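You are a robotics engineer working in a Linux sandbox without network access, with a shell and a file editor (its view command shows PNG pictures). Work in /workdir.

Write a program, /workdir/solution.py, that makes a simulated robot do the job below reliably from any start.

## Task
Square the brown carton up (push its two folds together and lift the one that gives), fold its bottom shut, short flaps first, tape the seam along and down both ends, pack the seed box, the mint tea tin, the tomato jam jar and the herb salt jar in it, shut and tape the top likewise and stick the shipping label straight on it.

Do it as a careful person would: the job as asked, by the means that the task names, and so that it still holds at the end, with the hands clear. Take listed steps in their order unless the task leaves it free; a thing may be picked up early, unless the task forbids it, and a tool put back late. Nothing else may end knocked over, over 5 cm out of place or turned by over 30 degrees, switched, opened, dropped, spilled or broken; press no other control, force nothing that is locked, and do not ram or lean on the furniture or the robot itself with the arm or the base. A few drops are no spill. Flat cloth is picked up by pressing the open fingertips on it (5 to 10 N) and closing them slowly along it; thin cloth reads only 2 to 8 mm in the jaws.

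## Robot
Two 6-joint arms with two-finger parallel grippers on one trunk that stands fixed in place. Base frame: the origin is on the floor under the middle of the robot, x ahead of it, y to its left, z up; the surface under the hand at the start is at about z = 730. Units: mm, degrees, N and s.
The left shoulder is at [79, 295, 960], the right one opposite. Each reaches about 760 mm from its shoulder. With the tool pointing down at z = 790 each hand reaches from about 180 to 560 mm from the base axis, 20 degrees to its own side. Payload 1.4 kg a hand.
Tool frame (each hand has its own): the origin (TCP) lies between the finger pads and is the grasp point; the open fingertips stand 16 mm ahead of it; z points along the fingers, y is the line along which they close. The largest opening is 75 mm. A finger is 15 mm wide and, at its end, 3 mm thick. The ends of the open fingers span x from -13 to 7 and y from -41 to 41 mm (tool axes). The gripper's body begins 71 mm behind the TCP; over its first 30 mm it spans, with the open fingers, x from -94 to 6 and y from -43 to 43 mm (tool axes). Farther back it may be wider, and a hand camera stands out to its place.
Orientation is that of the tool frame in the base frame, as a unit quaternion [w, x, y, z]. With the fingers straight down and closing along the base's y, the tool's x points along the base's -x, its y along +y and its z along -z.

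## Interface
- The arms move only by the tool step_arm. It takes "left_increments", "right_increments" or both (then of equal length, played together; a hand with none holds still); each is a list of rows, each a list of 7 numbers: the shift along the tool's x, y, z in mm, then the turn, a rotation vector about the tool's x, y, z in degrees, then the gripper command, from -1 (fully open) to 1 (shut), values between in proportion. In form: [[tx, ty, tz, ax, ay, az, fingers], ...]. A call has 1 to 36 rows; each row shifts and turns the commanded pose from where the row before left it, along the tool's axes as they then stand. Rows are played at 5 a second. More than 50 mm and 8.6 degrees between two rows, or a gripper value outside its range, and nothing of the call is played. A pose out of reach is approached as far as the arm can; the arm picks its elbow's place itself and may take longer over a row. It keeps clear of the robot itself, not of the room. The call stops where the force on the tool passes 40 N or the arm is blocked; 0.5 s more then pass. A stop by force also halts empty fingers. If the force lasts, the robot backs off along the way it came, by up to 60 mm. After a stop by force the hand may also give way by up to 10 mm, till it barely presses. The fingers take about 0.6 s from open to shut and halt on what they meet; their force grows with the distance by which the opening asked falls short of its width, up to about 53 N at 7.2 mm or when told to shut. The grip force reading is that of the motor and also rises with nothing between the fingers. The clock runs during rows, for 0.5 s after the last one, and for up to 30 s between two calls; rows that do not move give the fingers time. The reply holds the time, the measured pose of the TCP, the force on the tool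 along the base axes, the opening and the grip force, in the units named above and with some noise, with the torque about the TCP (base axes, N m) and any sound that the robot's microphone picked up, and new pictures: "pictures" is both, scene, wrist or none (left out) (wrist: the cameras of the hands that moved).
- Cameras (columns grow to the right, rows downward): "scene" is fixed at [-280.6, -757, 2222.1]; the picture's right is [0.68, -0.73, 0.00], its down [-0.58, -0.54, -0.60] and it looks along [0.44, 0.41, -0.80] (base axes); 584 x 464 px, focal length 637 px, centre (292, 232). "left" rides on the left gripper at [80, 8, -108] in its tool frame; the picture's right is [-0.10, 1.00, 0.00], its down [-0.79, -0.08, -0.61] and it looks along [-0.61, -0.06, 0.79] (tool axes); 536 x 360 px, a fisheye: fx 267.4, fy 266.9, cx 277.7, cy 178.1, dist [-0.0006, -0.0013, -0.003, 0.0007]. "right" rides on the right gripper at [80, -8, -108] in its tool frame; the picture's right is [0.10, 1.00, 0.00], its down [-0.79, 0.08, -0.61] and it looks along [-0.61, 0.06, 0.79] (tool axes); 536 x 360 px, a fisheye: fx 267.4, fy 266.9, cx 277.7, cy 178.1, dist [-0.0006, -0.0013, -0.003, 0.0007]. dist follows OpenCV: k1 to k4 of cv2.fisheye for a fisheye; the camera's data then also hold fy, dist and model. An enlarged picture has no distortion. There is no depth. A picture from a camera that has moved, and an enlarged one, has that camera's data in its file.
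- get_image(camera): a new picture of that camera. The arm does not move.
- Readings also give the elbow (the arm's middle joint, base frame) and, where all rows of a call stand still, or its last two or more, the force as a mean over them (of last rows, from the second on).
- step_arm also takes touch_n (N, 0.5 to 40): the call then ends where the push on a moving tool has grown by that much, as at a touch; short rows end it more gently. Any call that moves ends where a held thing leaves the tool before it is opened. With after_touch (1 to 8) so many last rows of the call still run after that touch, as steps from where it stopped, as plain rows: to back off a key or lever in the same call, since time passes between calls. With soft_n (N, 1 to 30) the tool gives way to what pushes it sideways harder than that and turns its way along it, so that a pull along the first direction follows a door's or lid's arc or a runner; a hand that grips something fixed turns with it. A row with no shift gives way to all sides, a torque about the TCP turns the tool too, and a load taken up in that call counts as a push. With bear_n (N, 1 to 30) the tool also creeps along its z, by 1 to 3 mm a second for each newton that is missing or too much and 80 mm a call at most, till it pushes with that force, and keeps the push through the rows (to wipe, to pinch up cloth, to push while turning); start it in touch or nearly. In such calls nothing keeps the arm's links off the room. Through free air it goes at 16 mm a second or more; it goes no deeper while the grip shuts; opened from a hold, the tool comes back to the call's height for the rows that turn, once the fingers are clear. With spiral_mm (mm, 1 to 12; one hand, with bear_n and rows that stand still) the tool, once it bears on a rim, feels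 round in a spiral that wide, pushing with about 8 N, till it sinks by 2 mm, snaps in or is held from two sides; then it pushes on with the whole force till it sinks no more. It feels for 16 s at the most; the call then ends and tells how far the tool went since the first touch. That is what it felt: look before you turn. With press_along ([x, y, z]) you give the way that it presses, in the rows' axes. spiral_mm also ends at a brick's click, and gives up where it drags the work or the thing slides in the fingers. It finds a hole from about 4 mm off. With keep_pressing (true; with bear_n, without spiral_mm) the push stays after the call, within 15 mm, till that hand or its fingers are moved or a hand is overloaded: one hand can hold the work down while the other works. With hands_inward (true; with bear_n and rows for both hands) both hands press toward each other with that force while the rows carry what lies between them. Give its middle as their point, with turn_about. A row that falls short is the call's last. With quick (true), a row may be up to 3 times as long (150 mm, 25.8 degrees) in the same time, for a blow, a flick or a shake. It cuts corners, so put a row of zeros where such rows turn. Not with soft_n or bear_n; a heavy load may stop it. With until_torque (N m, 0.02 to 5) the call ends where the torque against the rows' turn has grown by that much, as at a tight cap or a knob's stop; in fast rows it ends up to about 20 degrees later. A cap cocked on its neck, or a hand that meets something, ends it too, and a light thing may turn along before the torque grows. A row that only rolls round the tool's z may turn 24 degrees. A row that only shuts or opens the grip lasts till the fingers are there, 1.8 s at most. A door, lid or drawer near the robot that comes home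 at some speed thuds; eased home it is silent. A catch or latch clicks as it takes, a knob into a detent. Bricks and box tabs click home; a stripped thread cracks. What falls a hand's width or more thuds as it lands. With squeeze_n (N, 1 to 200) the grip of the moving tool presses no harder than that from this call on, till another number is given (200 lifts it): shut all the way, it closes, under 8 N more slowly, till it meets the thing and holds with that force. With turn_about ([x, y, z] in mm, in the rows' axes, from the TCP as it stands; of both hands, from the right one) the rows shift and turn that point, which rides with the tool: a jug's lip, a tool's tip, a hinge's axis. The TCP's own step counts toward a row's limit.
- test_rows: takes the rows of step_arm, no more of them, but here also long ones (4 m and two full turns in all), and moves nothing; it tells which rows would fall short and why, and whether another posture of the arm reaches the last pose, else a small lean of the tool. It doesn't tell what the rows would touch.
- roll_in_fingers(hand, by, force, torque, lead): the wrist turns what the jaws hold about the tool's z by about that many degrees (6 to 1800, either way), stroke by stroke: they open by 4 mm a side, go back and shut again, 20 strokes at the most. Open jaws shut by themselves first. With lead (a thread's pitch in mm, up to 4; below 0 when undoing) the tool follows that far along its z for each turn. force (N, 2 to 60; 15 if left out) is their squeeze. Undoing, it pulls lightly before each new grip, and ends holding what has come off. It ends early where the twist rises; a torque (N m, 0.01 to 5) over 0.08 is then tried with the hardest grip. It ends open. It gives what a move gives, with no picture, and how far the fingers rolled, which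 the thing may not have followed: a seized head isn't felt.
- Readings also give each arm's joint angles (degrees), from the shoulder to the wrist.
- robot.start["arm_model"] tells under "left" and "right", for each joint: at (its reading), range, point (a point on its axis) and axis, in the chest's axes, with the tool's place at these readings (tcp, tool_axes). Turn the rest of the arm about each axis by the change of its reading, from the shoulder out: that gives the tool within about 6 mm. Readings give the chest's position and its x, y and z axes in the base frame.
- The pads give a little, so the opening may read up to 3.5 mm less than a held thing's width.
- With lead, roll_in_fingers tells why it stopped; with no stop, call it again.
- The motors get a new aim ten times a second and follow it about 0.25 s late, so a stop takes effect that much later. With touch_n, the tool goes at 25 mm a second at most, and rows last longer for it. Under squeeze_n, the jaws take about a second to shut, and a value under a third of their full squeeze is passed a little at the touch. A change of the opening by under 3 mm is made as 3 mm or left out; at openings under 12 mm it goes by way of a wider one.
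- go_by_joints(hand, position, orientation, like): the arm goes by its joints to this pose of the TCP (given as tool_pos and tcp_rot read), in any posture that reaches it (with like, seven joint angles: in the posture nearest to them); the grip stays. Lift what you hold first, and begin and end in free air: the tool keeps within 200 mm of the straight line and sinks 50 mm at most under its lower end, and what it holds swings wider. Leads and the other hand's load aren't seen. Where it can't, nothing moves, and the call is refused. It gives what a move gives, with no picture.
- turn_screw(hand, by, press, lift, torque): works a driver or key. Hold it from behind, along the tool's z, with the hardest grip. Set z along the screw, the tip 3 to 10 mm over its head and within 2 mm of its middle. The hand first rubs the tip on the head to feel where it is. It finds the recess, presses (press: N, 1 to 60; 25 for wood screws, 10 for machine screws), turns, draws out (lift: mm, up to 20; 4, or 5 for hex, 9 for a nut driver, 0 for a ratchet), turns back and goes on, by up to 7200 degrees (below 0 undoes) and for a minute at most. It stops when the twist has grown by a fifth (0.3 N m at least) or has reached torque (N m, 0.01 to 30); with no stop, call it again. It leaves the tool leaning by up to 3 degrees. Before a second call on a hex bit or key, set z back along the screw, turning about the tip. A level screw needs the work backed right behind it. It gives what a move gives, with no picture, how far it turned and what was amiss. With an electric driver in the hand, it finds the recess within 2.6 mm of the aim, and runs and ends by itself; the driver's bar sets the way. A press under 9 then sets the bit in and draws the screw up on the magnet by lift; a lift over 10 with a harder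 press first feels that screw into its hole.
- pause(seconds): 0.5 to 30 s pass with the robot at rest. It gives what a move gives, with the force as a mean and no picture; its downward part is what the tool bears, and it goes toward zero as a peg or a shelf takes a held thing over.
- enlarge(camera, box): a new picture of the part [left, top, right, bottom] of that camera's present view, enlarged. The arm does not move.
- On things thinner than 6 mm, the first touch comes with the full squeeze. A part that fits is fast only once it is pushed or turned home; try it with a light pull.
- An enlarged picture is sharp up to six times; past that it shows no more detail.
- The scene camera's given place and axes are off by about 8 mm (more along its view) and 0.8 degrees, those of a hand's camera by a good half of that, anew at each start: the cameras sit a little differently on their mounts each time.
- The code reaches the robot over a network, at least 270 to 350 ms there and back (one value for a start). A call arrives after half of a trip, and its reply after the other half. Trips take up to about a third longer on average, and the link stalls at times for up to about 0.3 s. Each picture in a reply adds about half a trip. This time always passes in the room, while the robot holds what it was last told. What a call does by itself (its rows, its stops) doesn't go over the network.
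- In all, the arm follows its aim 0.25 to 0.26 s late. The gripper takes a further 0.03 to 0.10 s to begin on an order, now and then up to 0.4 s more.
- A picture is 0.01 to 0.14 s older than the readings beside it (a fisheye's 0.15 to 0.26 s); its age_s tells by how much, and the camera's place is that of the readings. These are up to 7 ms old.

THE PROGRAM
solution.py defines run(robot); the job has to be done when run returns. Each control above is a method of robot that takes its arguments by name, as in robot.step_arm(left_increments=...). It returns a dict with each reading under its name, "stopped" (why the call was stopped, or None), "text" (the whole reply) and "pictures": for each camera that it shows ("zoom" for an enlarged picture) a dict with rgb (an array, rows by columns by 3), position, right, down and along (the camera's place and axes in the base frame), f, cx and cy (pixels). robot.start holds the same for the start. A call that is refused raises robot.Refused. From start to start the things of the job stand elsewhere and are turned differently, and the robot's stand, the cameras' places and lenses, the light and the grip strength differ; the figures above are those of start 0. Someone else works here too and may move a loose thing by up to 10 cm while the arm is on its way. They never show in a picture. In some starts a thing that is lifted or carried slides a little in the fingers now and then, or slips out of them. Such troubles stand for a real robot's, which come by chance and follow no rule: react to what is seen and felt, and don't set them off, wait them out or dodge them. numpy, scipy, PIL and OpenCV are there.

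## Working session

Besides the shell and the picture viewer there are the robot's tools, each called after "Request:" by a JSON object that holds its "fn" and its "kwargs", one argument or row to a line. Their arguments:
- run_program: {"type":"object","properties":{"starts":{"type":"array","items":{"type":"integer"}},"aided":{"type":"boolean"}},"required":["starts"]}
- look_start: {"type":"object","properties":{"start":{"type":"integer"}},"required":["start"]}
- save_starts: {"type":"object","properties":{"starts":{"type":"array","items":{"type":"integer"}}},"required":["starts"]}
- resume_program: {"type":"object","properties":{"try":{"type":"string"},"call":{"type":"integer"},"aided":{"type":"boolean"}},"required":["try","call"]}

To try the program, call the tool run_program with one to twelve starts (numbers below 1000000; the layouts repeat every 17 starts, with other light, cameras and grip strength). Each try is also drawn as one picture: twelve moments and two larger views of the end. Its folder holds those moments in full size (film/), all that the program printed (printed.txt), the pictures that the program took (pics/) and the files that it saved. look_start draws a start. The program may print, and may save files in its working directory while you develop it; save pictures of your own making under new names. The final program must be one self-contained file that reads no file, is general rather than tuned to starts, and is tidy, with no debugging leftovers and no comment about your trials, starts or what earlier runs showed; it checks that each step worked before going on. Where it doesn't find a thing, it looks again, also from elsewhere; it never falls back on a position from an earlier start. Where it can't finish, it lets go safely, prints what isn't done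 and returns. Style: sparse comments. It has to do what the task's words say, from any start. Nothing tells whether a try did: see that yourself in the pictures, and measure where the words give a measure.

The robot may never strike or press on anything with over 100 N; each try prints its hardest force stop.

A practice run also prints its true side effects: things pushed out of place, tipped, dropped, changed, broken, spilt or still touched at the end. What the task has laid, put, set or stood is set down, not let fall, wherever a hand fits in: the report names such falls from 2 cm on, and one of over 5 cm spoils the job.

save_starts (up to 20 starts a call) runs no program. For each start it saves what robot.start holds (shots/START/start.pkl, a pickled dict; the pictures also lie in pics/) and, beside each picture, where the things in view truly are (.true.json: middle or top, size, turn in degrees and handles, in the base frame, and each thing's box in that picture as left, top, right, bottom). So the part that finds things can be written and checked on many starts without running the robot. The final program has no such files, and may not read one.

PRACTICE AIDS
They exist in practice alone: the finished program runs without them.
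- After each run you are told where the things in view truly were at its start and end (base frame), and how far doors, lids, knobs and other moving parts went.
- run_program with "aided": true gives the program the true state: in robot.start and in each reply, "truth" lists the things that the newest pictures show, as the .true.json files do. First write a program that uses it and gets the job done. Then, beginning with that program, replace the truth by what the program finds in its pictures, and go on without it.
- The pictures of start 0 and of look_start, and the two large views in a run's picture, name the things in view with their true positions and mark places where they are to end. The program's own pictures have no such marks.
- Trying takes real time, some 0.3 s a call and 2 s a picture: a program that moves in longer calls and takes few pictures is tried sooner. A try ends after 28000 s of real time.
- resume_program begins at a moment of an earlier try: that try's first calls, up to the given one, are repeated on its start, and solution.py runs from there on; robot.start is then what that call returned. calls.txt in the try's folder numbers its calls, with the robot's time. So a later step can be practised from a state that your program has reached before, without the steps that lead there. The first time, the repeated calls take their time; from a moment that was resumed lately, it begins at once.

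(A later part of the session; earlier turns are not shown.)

View /workdir/dev/v/a.png

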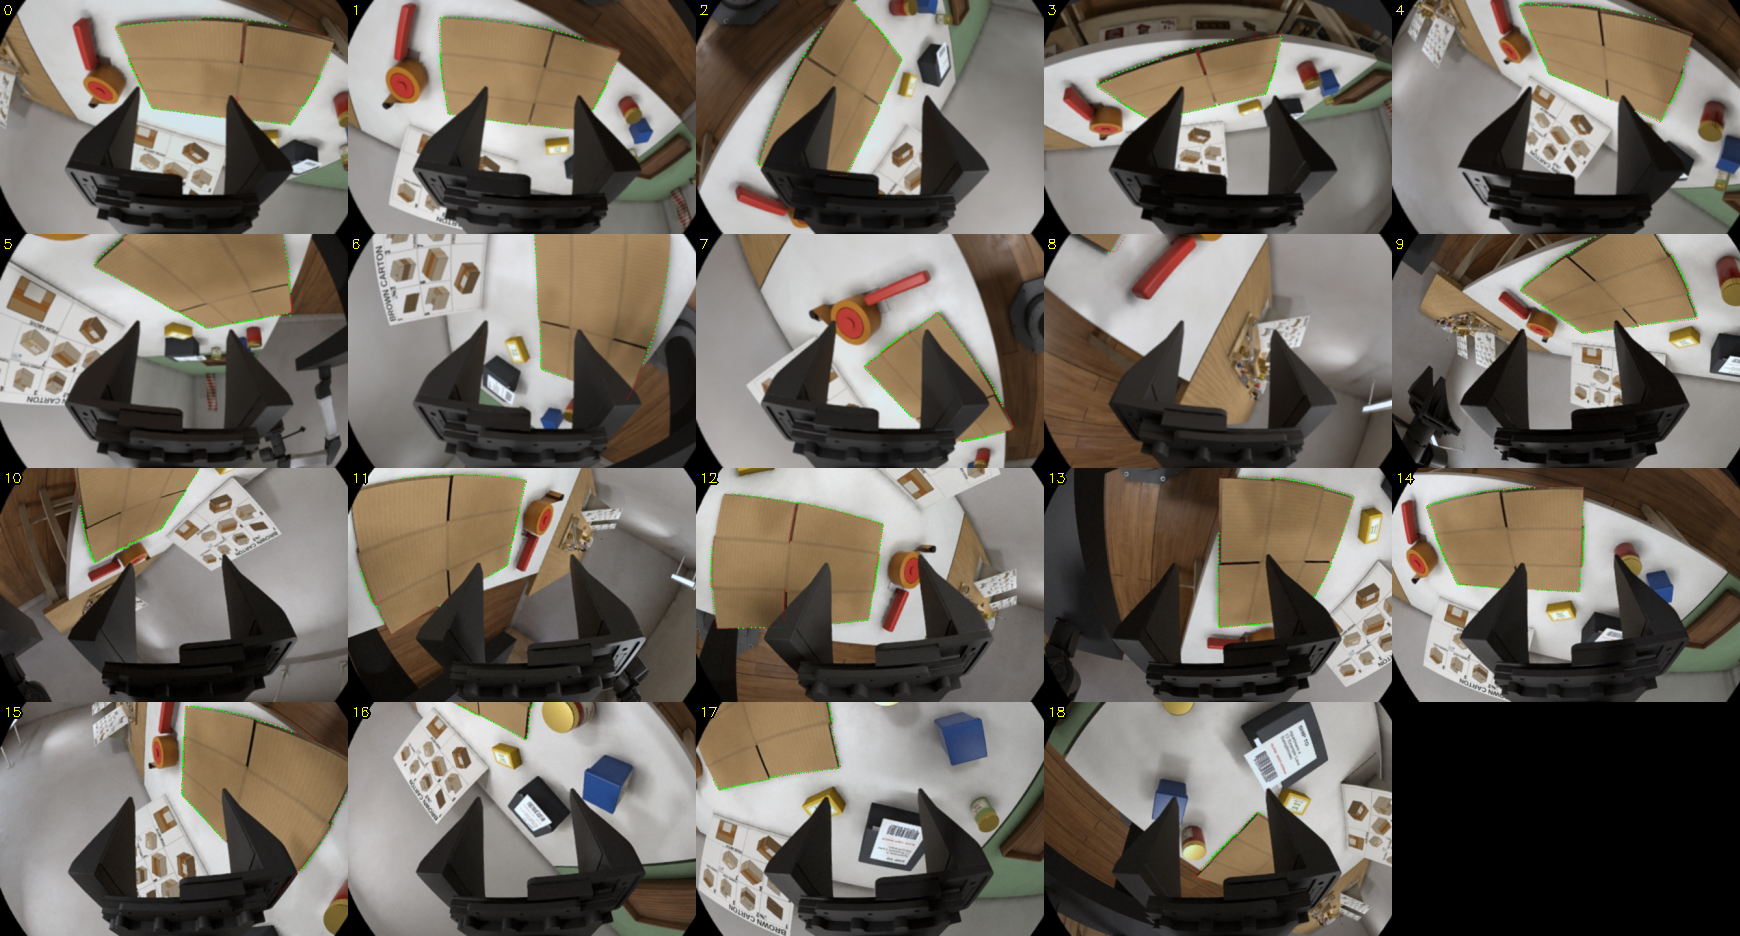

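```bash
cd /workdir; ls; ls src dev; wc -l src/*.py
```

```text
dev
pics
runs
shots
solution.py
src
start0
dev:
bot0.py
build.sh
calib_study.py
calib_study2.py
cam0.py
dry.py
exp.py
kin.py
layouts.py
lib0.py
mk.sh
off.py
sheet.py
t_flip057.py
t_label059.py
t_tape056.py
tips_study.py
v
wrap.py

src:
a_geom.py
b_arm.py
c_vision.py
d_shapes.py
e_look.py
  150 src/a_geom.py
  244 src/b_arm.py
  262 src/c_vision.py
   15 src/d_shapes.py
   86 src/e_look.py
  757 total
```

```bash
cd /workdir; cat src/a_geom.py src/b_arm.py
```

```text
"""Build a carton, pack it, seal it and label it. Units: mm, degrees, N."""
import itertools
from collections import namedtuple

import cv2
import numpy as np
from scipy.optimize import least_squares

X, Y, Z = np.eye(3)
TABLE = 730.0


class Trouble(Exception):
    """A step did not work."""


class Slipped(Trouble):
    """The held thing left the fingers."""


# ---------------------------------------------------------------- geometry

def vec(*a):
    return np.array(a, float)


def unit(v):
    v = np.asarray(v, float)
    return v / np.maximum(np.linalg.norm(v, axis=-1, keepdims=True), 1e-9)


def cos(deg):
    return np.cos(np.radians(deg))


def sin(deg):
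    return np.sin(np.radians(deg))


def wrap(deg, period=360):
    return (deg + period / 2) % period - period / 2


def spin(v):
    return cv2.Rodrigues(np.radians(np.asarray(v, float)))[0]


def rot(axis, deg):
    return spin(np.asarray(axis) * float(deg))


def rotvec(R):
    return np.degrees(cv2.Rodrigues(np.ascontiguousarray(R))[0].ravel())


def axes(z, x):
    z = unit(z)
    x = unit(x - z * (z @ x))
    return np.column_stack([x, np.cross(z, x), z])


def pose(p=(0, 0, 0), R=None):
    T = np.eye(4)
    T[:3, 3] = p
    if R is not None:
        T[:3, :3] = R
    return T


def frame(x, y, yaw, z=TABLE):
    return pose((x, y, z), rot(Z, yaw))


def planar(T):
    return vec(T[0, 3], T[1, 3], np.degrees(np.arctan2(T[1, 0], T[0, 0])))


def inv(T):
    return pose(-T[:3, :3].T @ T[:3, 3], T[:3, :3].T)


def apply(T, p):
    return np.asarray(p, float) @ T[:3, :3].T + T[:3, 3]


def shifted(T, d):
    return pose(T[:3, 3] + d, T[:3, :3])


def blend(A, B, t):
    return pose(A[:3, 3] + t * (B[:3, 3] - A[:3, 3]), A[:3, :3] @ spin(t * rotvec(A[:3, :3].T @ B[:3, :3])))


def gap(A, B):
    return np.linalg.norm(A[:3, 3] - B[:3, 3]), np.linalg.norm(rotvec(A[:3, :3].T @ B[:3, :3]))


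def pointing(azimuth, tilt, roll=0):
    """Tool axes: tilted from straight down towards the azimuth, with the camera underneath at roll 0."""
    return rot(Z, azimuth) @ rot(Y, 180 - tilt) @ rot(Z, roll)


DOWN = pointing(0, 0)


class Part:
    """A convex prism: a counter-clockwise outline in the xy plane of T, from z0 to z1."""

    def __init__(self, outline, z0, z1, colour, T=None):
        self.outline, self.z0, self.z1, self.colour = np.asarray(outline, float), z0, z1, colour
        self.T = pose() if T is None else T

    def moved(self, T):
        return Part(self.outline, self.z0, self.z1, self.colour, T @ self.T)

    def planes(self):
        along = unit(np.roll(self.outline, -1, 0) - self.outline)
        out = np.c_[along[:, 1], -along[:, 0]]
        normals = np.vstack([np.c_[out, np.zeros(len(out))], -Z, Z]) @ self.T[:3, :3].T
        return normals, np.r_[(out * self.outline).sum(1), -self.z0, self.z1] + normals @ self.T[:3, 3]

    def distance(self, points):
        normals, offsets = self.planes()
        d = points @ normals.T - offsets
        side, end = d[:, :-2].max(1), d[:, -2:].max(1)
        return np.where((side > 0) & (end > 0), np.hypot(side, end), np.maximum(side, end))

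    def blocks(self, eye, points):
        """Which of the segments from the eye to the points pass through the part."""
        normals, offsets = self.planes()
        slope = (points - eye) @ normals.T
        t = (offsets - normals @ eye) / np.where(abs(slope) < 1e-9, 1e-9, slope)
        enter = np.where(slope < 0, t, 0).max(1)
        return enter < np.where(slope >= 0, t, 1).min(1).clip(max=1)


def block(xs, ys, zs, colour=None, T=None):
    (x0, x1), (y0, y1) = sorted(xs), sorted(ys)
    return Part([(x0, y0), (x1, y0), (x1, y1), (x0, y1)], *sorted(zs), colour, T)


def cylinder(radius, zs, colour, centre=(0, 0)):
    a = np.arange(0, 360, 15)
    return Part(np.c_[cos(a), sin(a)] * radius * 1.005 + centre, *zs, colour)


def placed(parts, T):
    return [p.moved(T) for p in parts]


# ---------------------------------------------------------------- arms

SIDE = {'left': 1.0, 'right': -1.0}
OTHER = {'left': 'right', 'right': 'left'}
Q_LOW, Q_HIGH = vec(-148, -88, 2, -88, 2, -118), vec(173, 118, 175, 88, 178, 118)
JOINT_STIFFNESS = vec(250, 400, 250, 20, 15, 9)  # N m per radian
TIP = vec(0, 0, 16)
BODY = [block((-200, 130), (-440, 440), (600, 865)), block((-70, 60), (-60, 60), (865, 1800))]

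# A tool pose, and the force that the tool is to exert at one of its points.
Aim = namedtuple('Aim', 'T force at', defaults=((0, 0, 0), (0, 0, 0)))


def touch(F, place, R, point=TIP, force=(0, 0, 0)):
    """Bring a point of the tool to a place; place, tool axes and force are given in the frame F."""
    return Aim(F @ pose(vec(*place) - R @ point, R), F[:3, :3] @ force, point)


def beads(a, b, radius):
    n = int(np.linalg.norm(np.subtract(b, a)) / radius) + 2
    return np.c_[np.linspace(a, b, n), np.full(n, radius)]


FINGER = np.array([(3, 12, 4), (-4, 12, 4), (1, 2, 6), (-10, 0, 5), (-1, -12, 8), (-18, -12, 7), (-3, -30, 11),
                   (-22, -28, 10), (-38, -30, 8), (-6, -52, 13), (-30, -50, 13), (-55, -50, 12), (-84, -58, 11)], float)
PALM = np.vstack([beads((-8, y, -77), (-80, y, -77), 16) for y in (-29, 0, 29)]
                 + [beads((-44, 0, -100), (-44, 0, -166), 31), beads((-10, 0, -137), (70, 0, -128), 9), [(87, 0, -120, 19)]])


def hand_balls(opening):
    x, z, r = FINGER.T
    return np.vstack([np.c_[x, s * (opening / 2 + 0.8 * r), z, r] for s in (1, -1)] + [PALM])


class Arm:
    def __init__(self, name):
        self.name, s = name, SIDE[name]
        self.base = pose((60, 300 * s, 919))
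        self.points = np.array([(60, 0, 919), (80, 0, 960), (80, 0, 1224), (325, 0, 1284), (399, 0, 1284), (434, 0, 1284)]) + 300 * s * Y
        self.joint_axes = [-s * Z, Y, Y, Y, s * Z, -s * X]
        self.tool = pose((565.3, 300 * s, 1240), axes(X, -Z))
        self.set_errors(np.zeros(18))
        self.lens = np.zeros(3)
        self.mount = self.cmd = self.read = None
        self.opening = 75.0
        self.release()

    def release(self):
        self.load, self.carried = [], np.zeros((0, 4))

    def set_errors(self, e):
        """How the true arm differs from its readings: at the base, in the joints and at the hand."""
        self.errors = np.array(e)
        self.base_error = self.base @ pose(e[:3], spin(e[3:6])) @ inv(self.base)
        self.joint_error = self.errors[6:12]
        self.hand_error = pose(e[12:15], spin(e[15:18]))

    def chain(self, q):
        R, p, joints = np.eye(3), np.zeros(3), []
        for point, axis, angle in zip(self.points, self.joint_axes, q - vec(0, 0, 90, 0, 90, 0)):
            pivot = R @ point + p
            joints.append((pivot, R @ axis))
            R = R @ rot(axis, angle)
            p = pivot - R @ point
        return pose(p, R) @ self.tool, joints

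    def solve(self, T):
        """Joint angles for a pose as read, and how many degrees they keep from the limits."""
        s, x, z = SIDE[self.name], T[:3, 0], T[:3, 2]
        w = T[:3, 3] - 166.3 * z - 44 * x - vec(60, 300 * s, 960)
        azimuth = np.arctan2(w[1], w[0])
        out, across = vec(np.cos(azimuth), np.sin(azimuth), 0), vec(-np.sin(azimuth), np.cos(azimuth), 0)
        pitch = np.arctan2(-z[2], z @ out)
        pitch += 2 * np.pi * (pitch < -0.75 * np.pi)
        ahead, under = out * np.cos(pitch) - Z * np.sin(pitch), -out * np.sin(pitch) - Z * np.cos(pitch)
        yaw = np.arcsin(np.clip(z @ across, -1, 1))
        roll = np.arctan2(-under @ T[:3, 1], under @ x)
        r, h = (w - 74 * ahead) @ out - 20, (w - 74 * ahead)[2]
        reach = np.hypot(r, h)
        bend = np.arccos(np.clip((reach ** 2 - 264 ** 2 - 252.24 ** 2) / (2 * 264 * 252.24), -1, 1))
        shoulder = np.arctan2(r, h) - np.arctan2(252.24 * np.sin(bend), 264 + 252.24 * np.cos(bend))
        q = np.degrees([-s * azimuth, shoulder, bend, pitch - shoulder - bend, s * yaw, -s * roll]) + vec(0, 0, 13.76, 76.24, 90, 0)
        return q, min((q - Q_LOW).min(), (Q_HIGH - q).min(), (516 - reach) / 2)

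    def true(self, q):
        return self.base_error @ self.chain(q + self.joint_error)[0] @ self.hand_error

    def now(self):
        return self.true(self.solve(self.read)[0])

    def joints_for(self, aim):
        """Joint angles to command so that the soft joints end at the aim, and their margin."""
        aim = aim if isinstance(aim, Aim) else Aim(aim)
        q, margin = self.solve(inv(self.base_error) @ aim.T @ inv(self.hand_error))
        q = q - self.joint_error
        loads = [(vec(*f), apply(aim.T, at)) for f, at in self.load + [aim[1:]] if any(f)]
        if loads:
            pivots, directions = map(np.array, zip(*self.chain(q)[1]))
            torque = sum((np.cross(at - pivots, f) * directions).sum(1) for f, at in loads) / 1000
            q = q + np.degrees(torque / JOINT_STIFFNESS)
        return q, min(margin + 2, (q - Q_LOW).min(), (Q_HIGH - q).min()) if q[2] > 30 else min(margin, 2)

    def balls(self, q, opening=None):
        """Spheres (x, y, z, radius) that fill the arm, the hand and what it carries."""
        T, joints = self.chain(q + self.joint_error)
        T = self.base_error @ T @ self.hand_error
        p = [pivot for pivot, _ in joints]
        knee = p[3] - 215 * rot(joints[2][1], 13.76) @ unit(p[3] - p[2])
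        hand = np.vstack([hand_balls(self.opening if opening is None else opening), self.carried])
        return np.vstack([beads(p[1] + 0.3 * (p[2] - p[1]), p[2], 40), beads(p[2], knee, 45), beads(knee, p[3], 38),
                          beads(p[3], p[4], 40), beads(p[4] - 30 * joints[4][1], p[4] + 30 * joints[4][1], 34),
                          np.c_[apply(T, hand[:, :3]), hand[:, 3]]])

    def balls_now(self):
        return self.balls(self.solve(self.read)[0])


def clearance(balls, parts):
    return min([(p.distance(balls[:, :3]) - balls[:, 3]).min() for p in parts], default=999)


def spacing(a, b):
    d2 = (a[:, :3] ** 2).sum(1)[:, None] + (b[:, :3] ** 2).sum(1) - 2 * a[:, :3] @ b[:, :3].T
    return (np.sqrt(d2.clip(0)) - a[:, 3:] - b[:, 3]).min()


class Motion:
    """Moves the arms in true coordinates and keeps track of what stands on the table."""

    def __init__(self, robot):
        self.robot, self.heard, self.things = robot, [], {}
        self.arms = {h: Arm(h) for h in SIDE}
        self.left, self.right = self.arms.values()
        self.take(robot.start)
        for arm in self.arms.values():
            arm.cmd = arm.read

    def take(self, reply):
        self.reply = reply
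        for h, arm in self.arms.items():
            w, *v = reply[h + '_tcp_rot']
            arm.read = pose(reply[h + '_tool_pos'], rot(unit(v), 2 * np.degrees(np.arctan2(np.linalg.norm(v), w))))
        for line in reply['text'].splitlines():
            if line.startswith('heard:'):
                self.heard += [sound.strip() for sound in line[6:].split(',')]

    def width(self, hand):
        return self.reply[hand + '_width']

    def force(self, hand):
        return vec(*self.reply.get(hand + '_mean force', self.reply[hand + '_force']))

    def play(self, paths, openings=None, **options):
        """Play commanded poses, one a row."""
        count = max(map(len, paths.values()))
        for first in range(0, count, 36):
            rows = {h: [] for h in paths}
            for h, i in itertools.product(paths, range(first, min(first + 36, count))):
                arm, T = self.arms[h], paths[h][min(i, len(paths[h]) - 1)]
                if openings and h in openings:
                    arm.opening = openings[h][min(i, len(openings[h]) - 1)]
                mm, deg = gap(arm.cmd, T)
                T = blend(arm.cmd, T, min(1, 49 / max(mm, 1), 8.5 / max(deg, 1)))
                step, arm.cmd = inv(arm.cmd) @ T, T
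                rows[h].append([*step[:3, 3].tolist(), *rotvec(step[:3, :3]).tolist(), float(1 - arm.opening / 37.5)])
            self.take(self.robot.step_arm(**{h + '_increments': r for h, r in rows.items()}, **options))
            stopped, text = self.reply['stopped'], self.reply['text']
            if stopped or 'out of reach' in text or 'would meet' in text:
                for h in paths:
                    if stopped or any(line.startswith(h) and 'short by' in line for line in text.splitlines()):
                        self.arms[h].cmd = self.arms[h].read
                if stopped:
                    raise (Slipped if 'left the tool' in stopped else Trouble)(stopped)

    def move(self, mm=25, deg=6, hold=0, **goals):
        """Go through the aims on straight lines, both hands in step."""
        goals = {h: g if isinstance(g, list) else [g] for h, g in goals.items()}
        paths, now = {h: [] for h in goals}, {h: self.arms[h].cmd for h in goals}
        for k in range(max(map(len, goals.values()))):
            to = {h: self.arms[h].chain(self.arms[h].joints_for(g[min(k, len(g) - 1)])[0])[0] for h, g in goals.items()}
            n = int(np.ceil(max(max(np.divide(gap(now[h], to[h]), (mm, deg))) for h in goals) + 0.01))
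            for h in goals:
                paths[h] += [blend(now[h], to[h], (i + 1) / n) for i in range(n)]
            now = to
        self.play({h: p + p[-1:] * hold for h, p in paths.items()})

    def jaws(self, hand, *openings, hold=3):
        self.play({hand: [self.arms[hand].cmd] * (len(openings) + hold)}, {hand: openings})

    def rise(self, *hands, by=60, mm=20):
        self.move(mm=mm, **{h: shifted(self.arms[h].now(), by * Z) for h in hands})

    def obstacles(self, *but):
        return [p for name, parts in self.things.items() if name not in but for p in parts]

    def room(self, hand, q, parts, other=None, opening=None):
        """The least distance of an arm at these angles from the table, the robot and the parts."""
        balls = self.arms[hand].balls(q, opening)
        least = min((balls[:, 2] - balls[:, 3]).min() - TABLE, clearance(balls, parts + BODY))
        return least if other is None else min(least, spacing(balls, other))

    def travel(self, hand, goal, hold=0, speed=1.0):
        """Go to the aim in joint space, over or round whatever is in the way."""
        arm = self.arms[hand]
        parts, other = self.obstacles(), self.arms[OTHER[hand]].balls_now()
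        start, end = arm.solve(arm.cmd)[0], arm.joints_for(goal)[0]
        room = lambda q: self.room(hand, q, parts, other)
        need = min(25, room(start) - 3, room(end) - 3)

        def between(a, b, step):
            return list(np.linspace(a, b, int(abs(b - a).max() / step) + 2)[1:])

        def raised(q, up, back):
            T = shifted(arm.true(q), up * Z + back * unit((arm.base[:3, 3] - arm.true(q)[:3, 3]) * (1, 1, 0)))
            return np.clip(arm.joints_for(T)[0], Q_LOW + 3, Q_HIGH - 3)

        def routes():
            yield []
            for up, back in ((50, 0), (100, 20), (170, 60), (60, 100), (240, 120)):
                a, b = raised(start, up, back), raised(end, up, back)
                yield from ([raised((start + end) / 2, up, back)], [a], [b], [a, b])
            for turn, up in itertools.product((start[0], end[0], 0, -25), (0, 100)):
                home = vec(turn, -15, 90, 70, 90, (start[5] + end[5]) / 2)
                yield [raised(start, up, 0), home, raised(end, up, 0)]

        best = -np.inf, None
        for via in routes():
            stops, least = [start, *via, end], np.inf
            for q in (q for a, b in zip(stops, stops[1:]) for q in between(a, b, 4)):
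                least = min(least, room(q))
                if least < best[0]:
                    break
            best = max(best, (least, stops), key=lambda r: r[0])
            if least >= need:
                break
        if best[0] < min(need, 0) - 10:
            raise Trouble(f'the {hand} arm has no free way')
        dense = [arm.chain(q)[0] for a, b in zip(best[1], best[1][1:]) for q in between(a, b, 0.5)]
        length = np.cumsum([max(np.divide(gap(A, B), (40 * speed, 7.5 * speed))) for A, B in zip([arm.cmd] + dense, dense)])
        t = np.linspace(0, 1, int(length[-1] * 1.2) + 3)[1:]
        rows = np.searchsorted(length, length[-1] * (t - 0.35 * sin(360 * t) / np.pi / 2)).clip(max=len(dense) - 1)
        self.play({hand: [dense[i] for i in rows[:-1]] + dense[-1:] * (hold + 1)})
```

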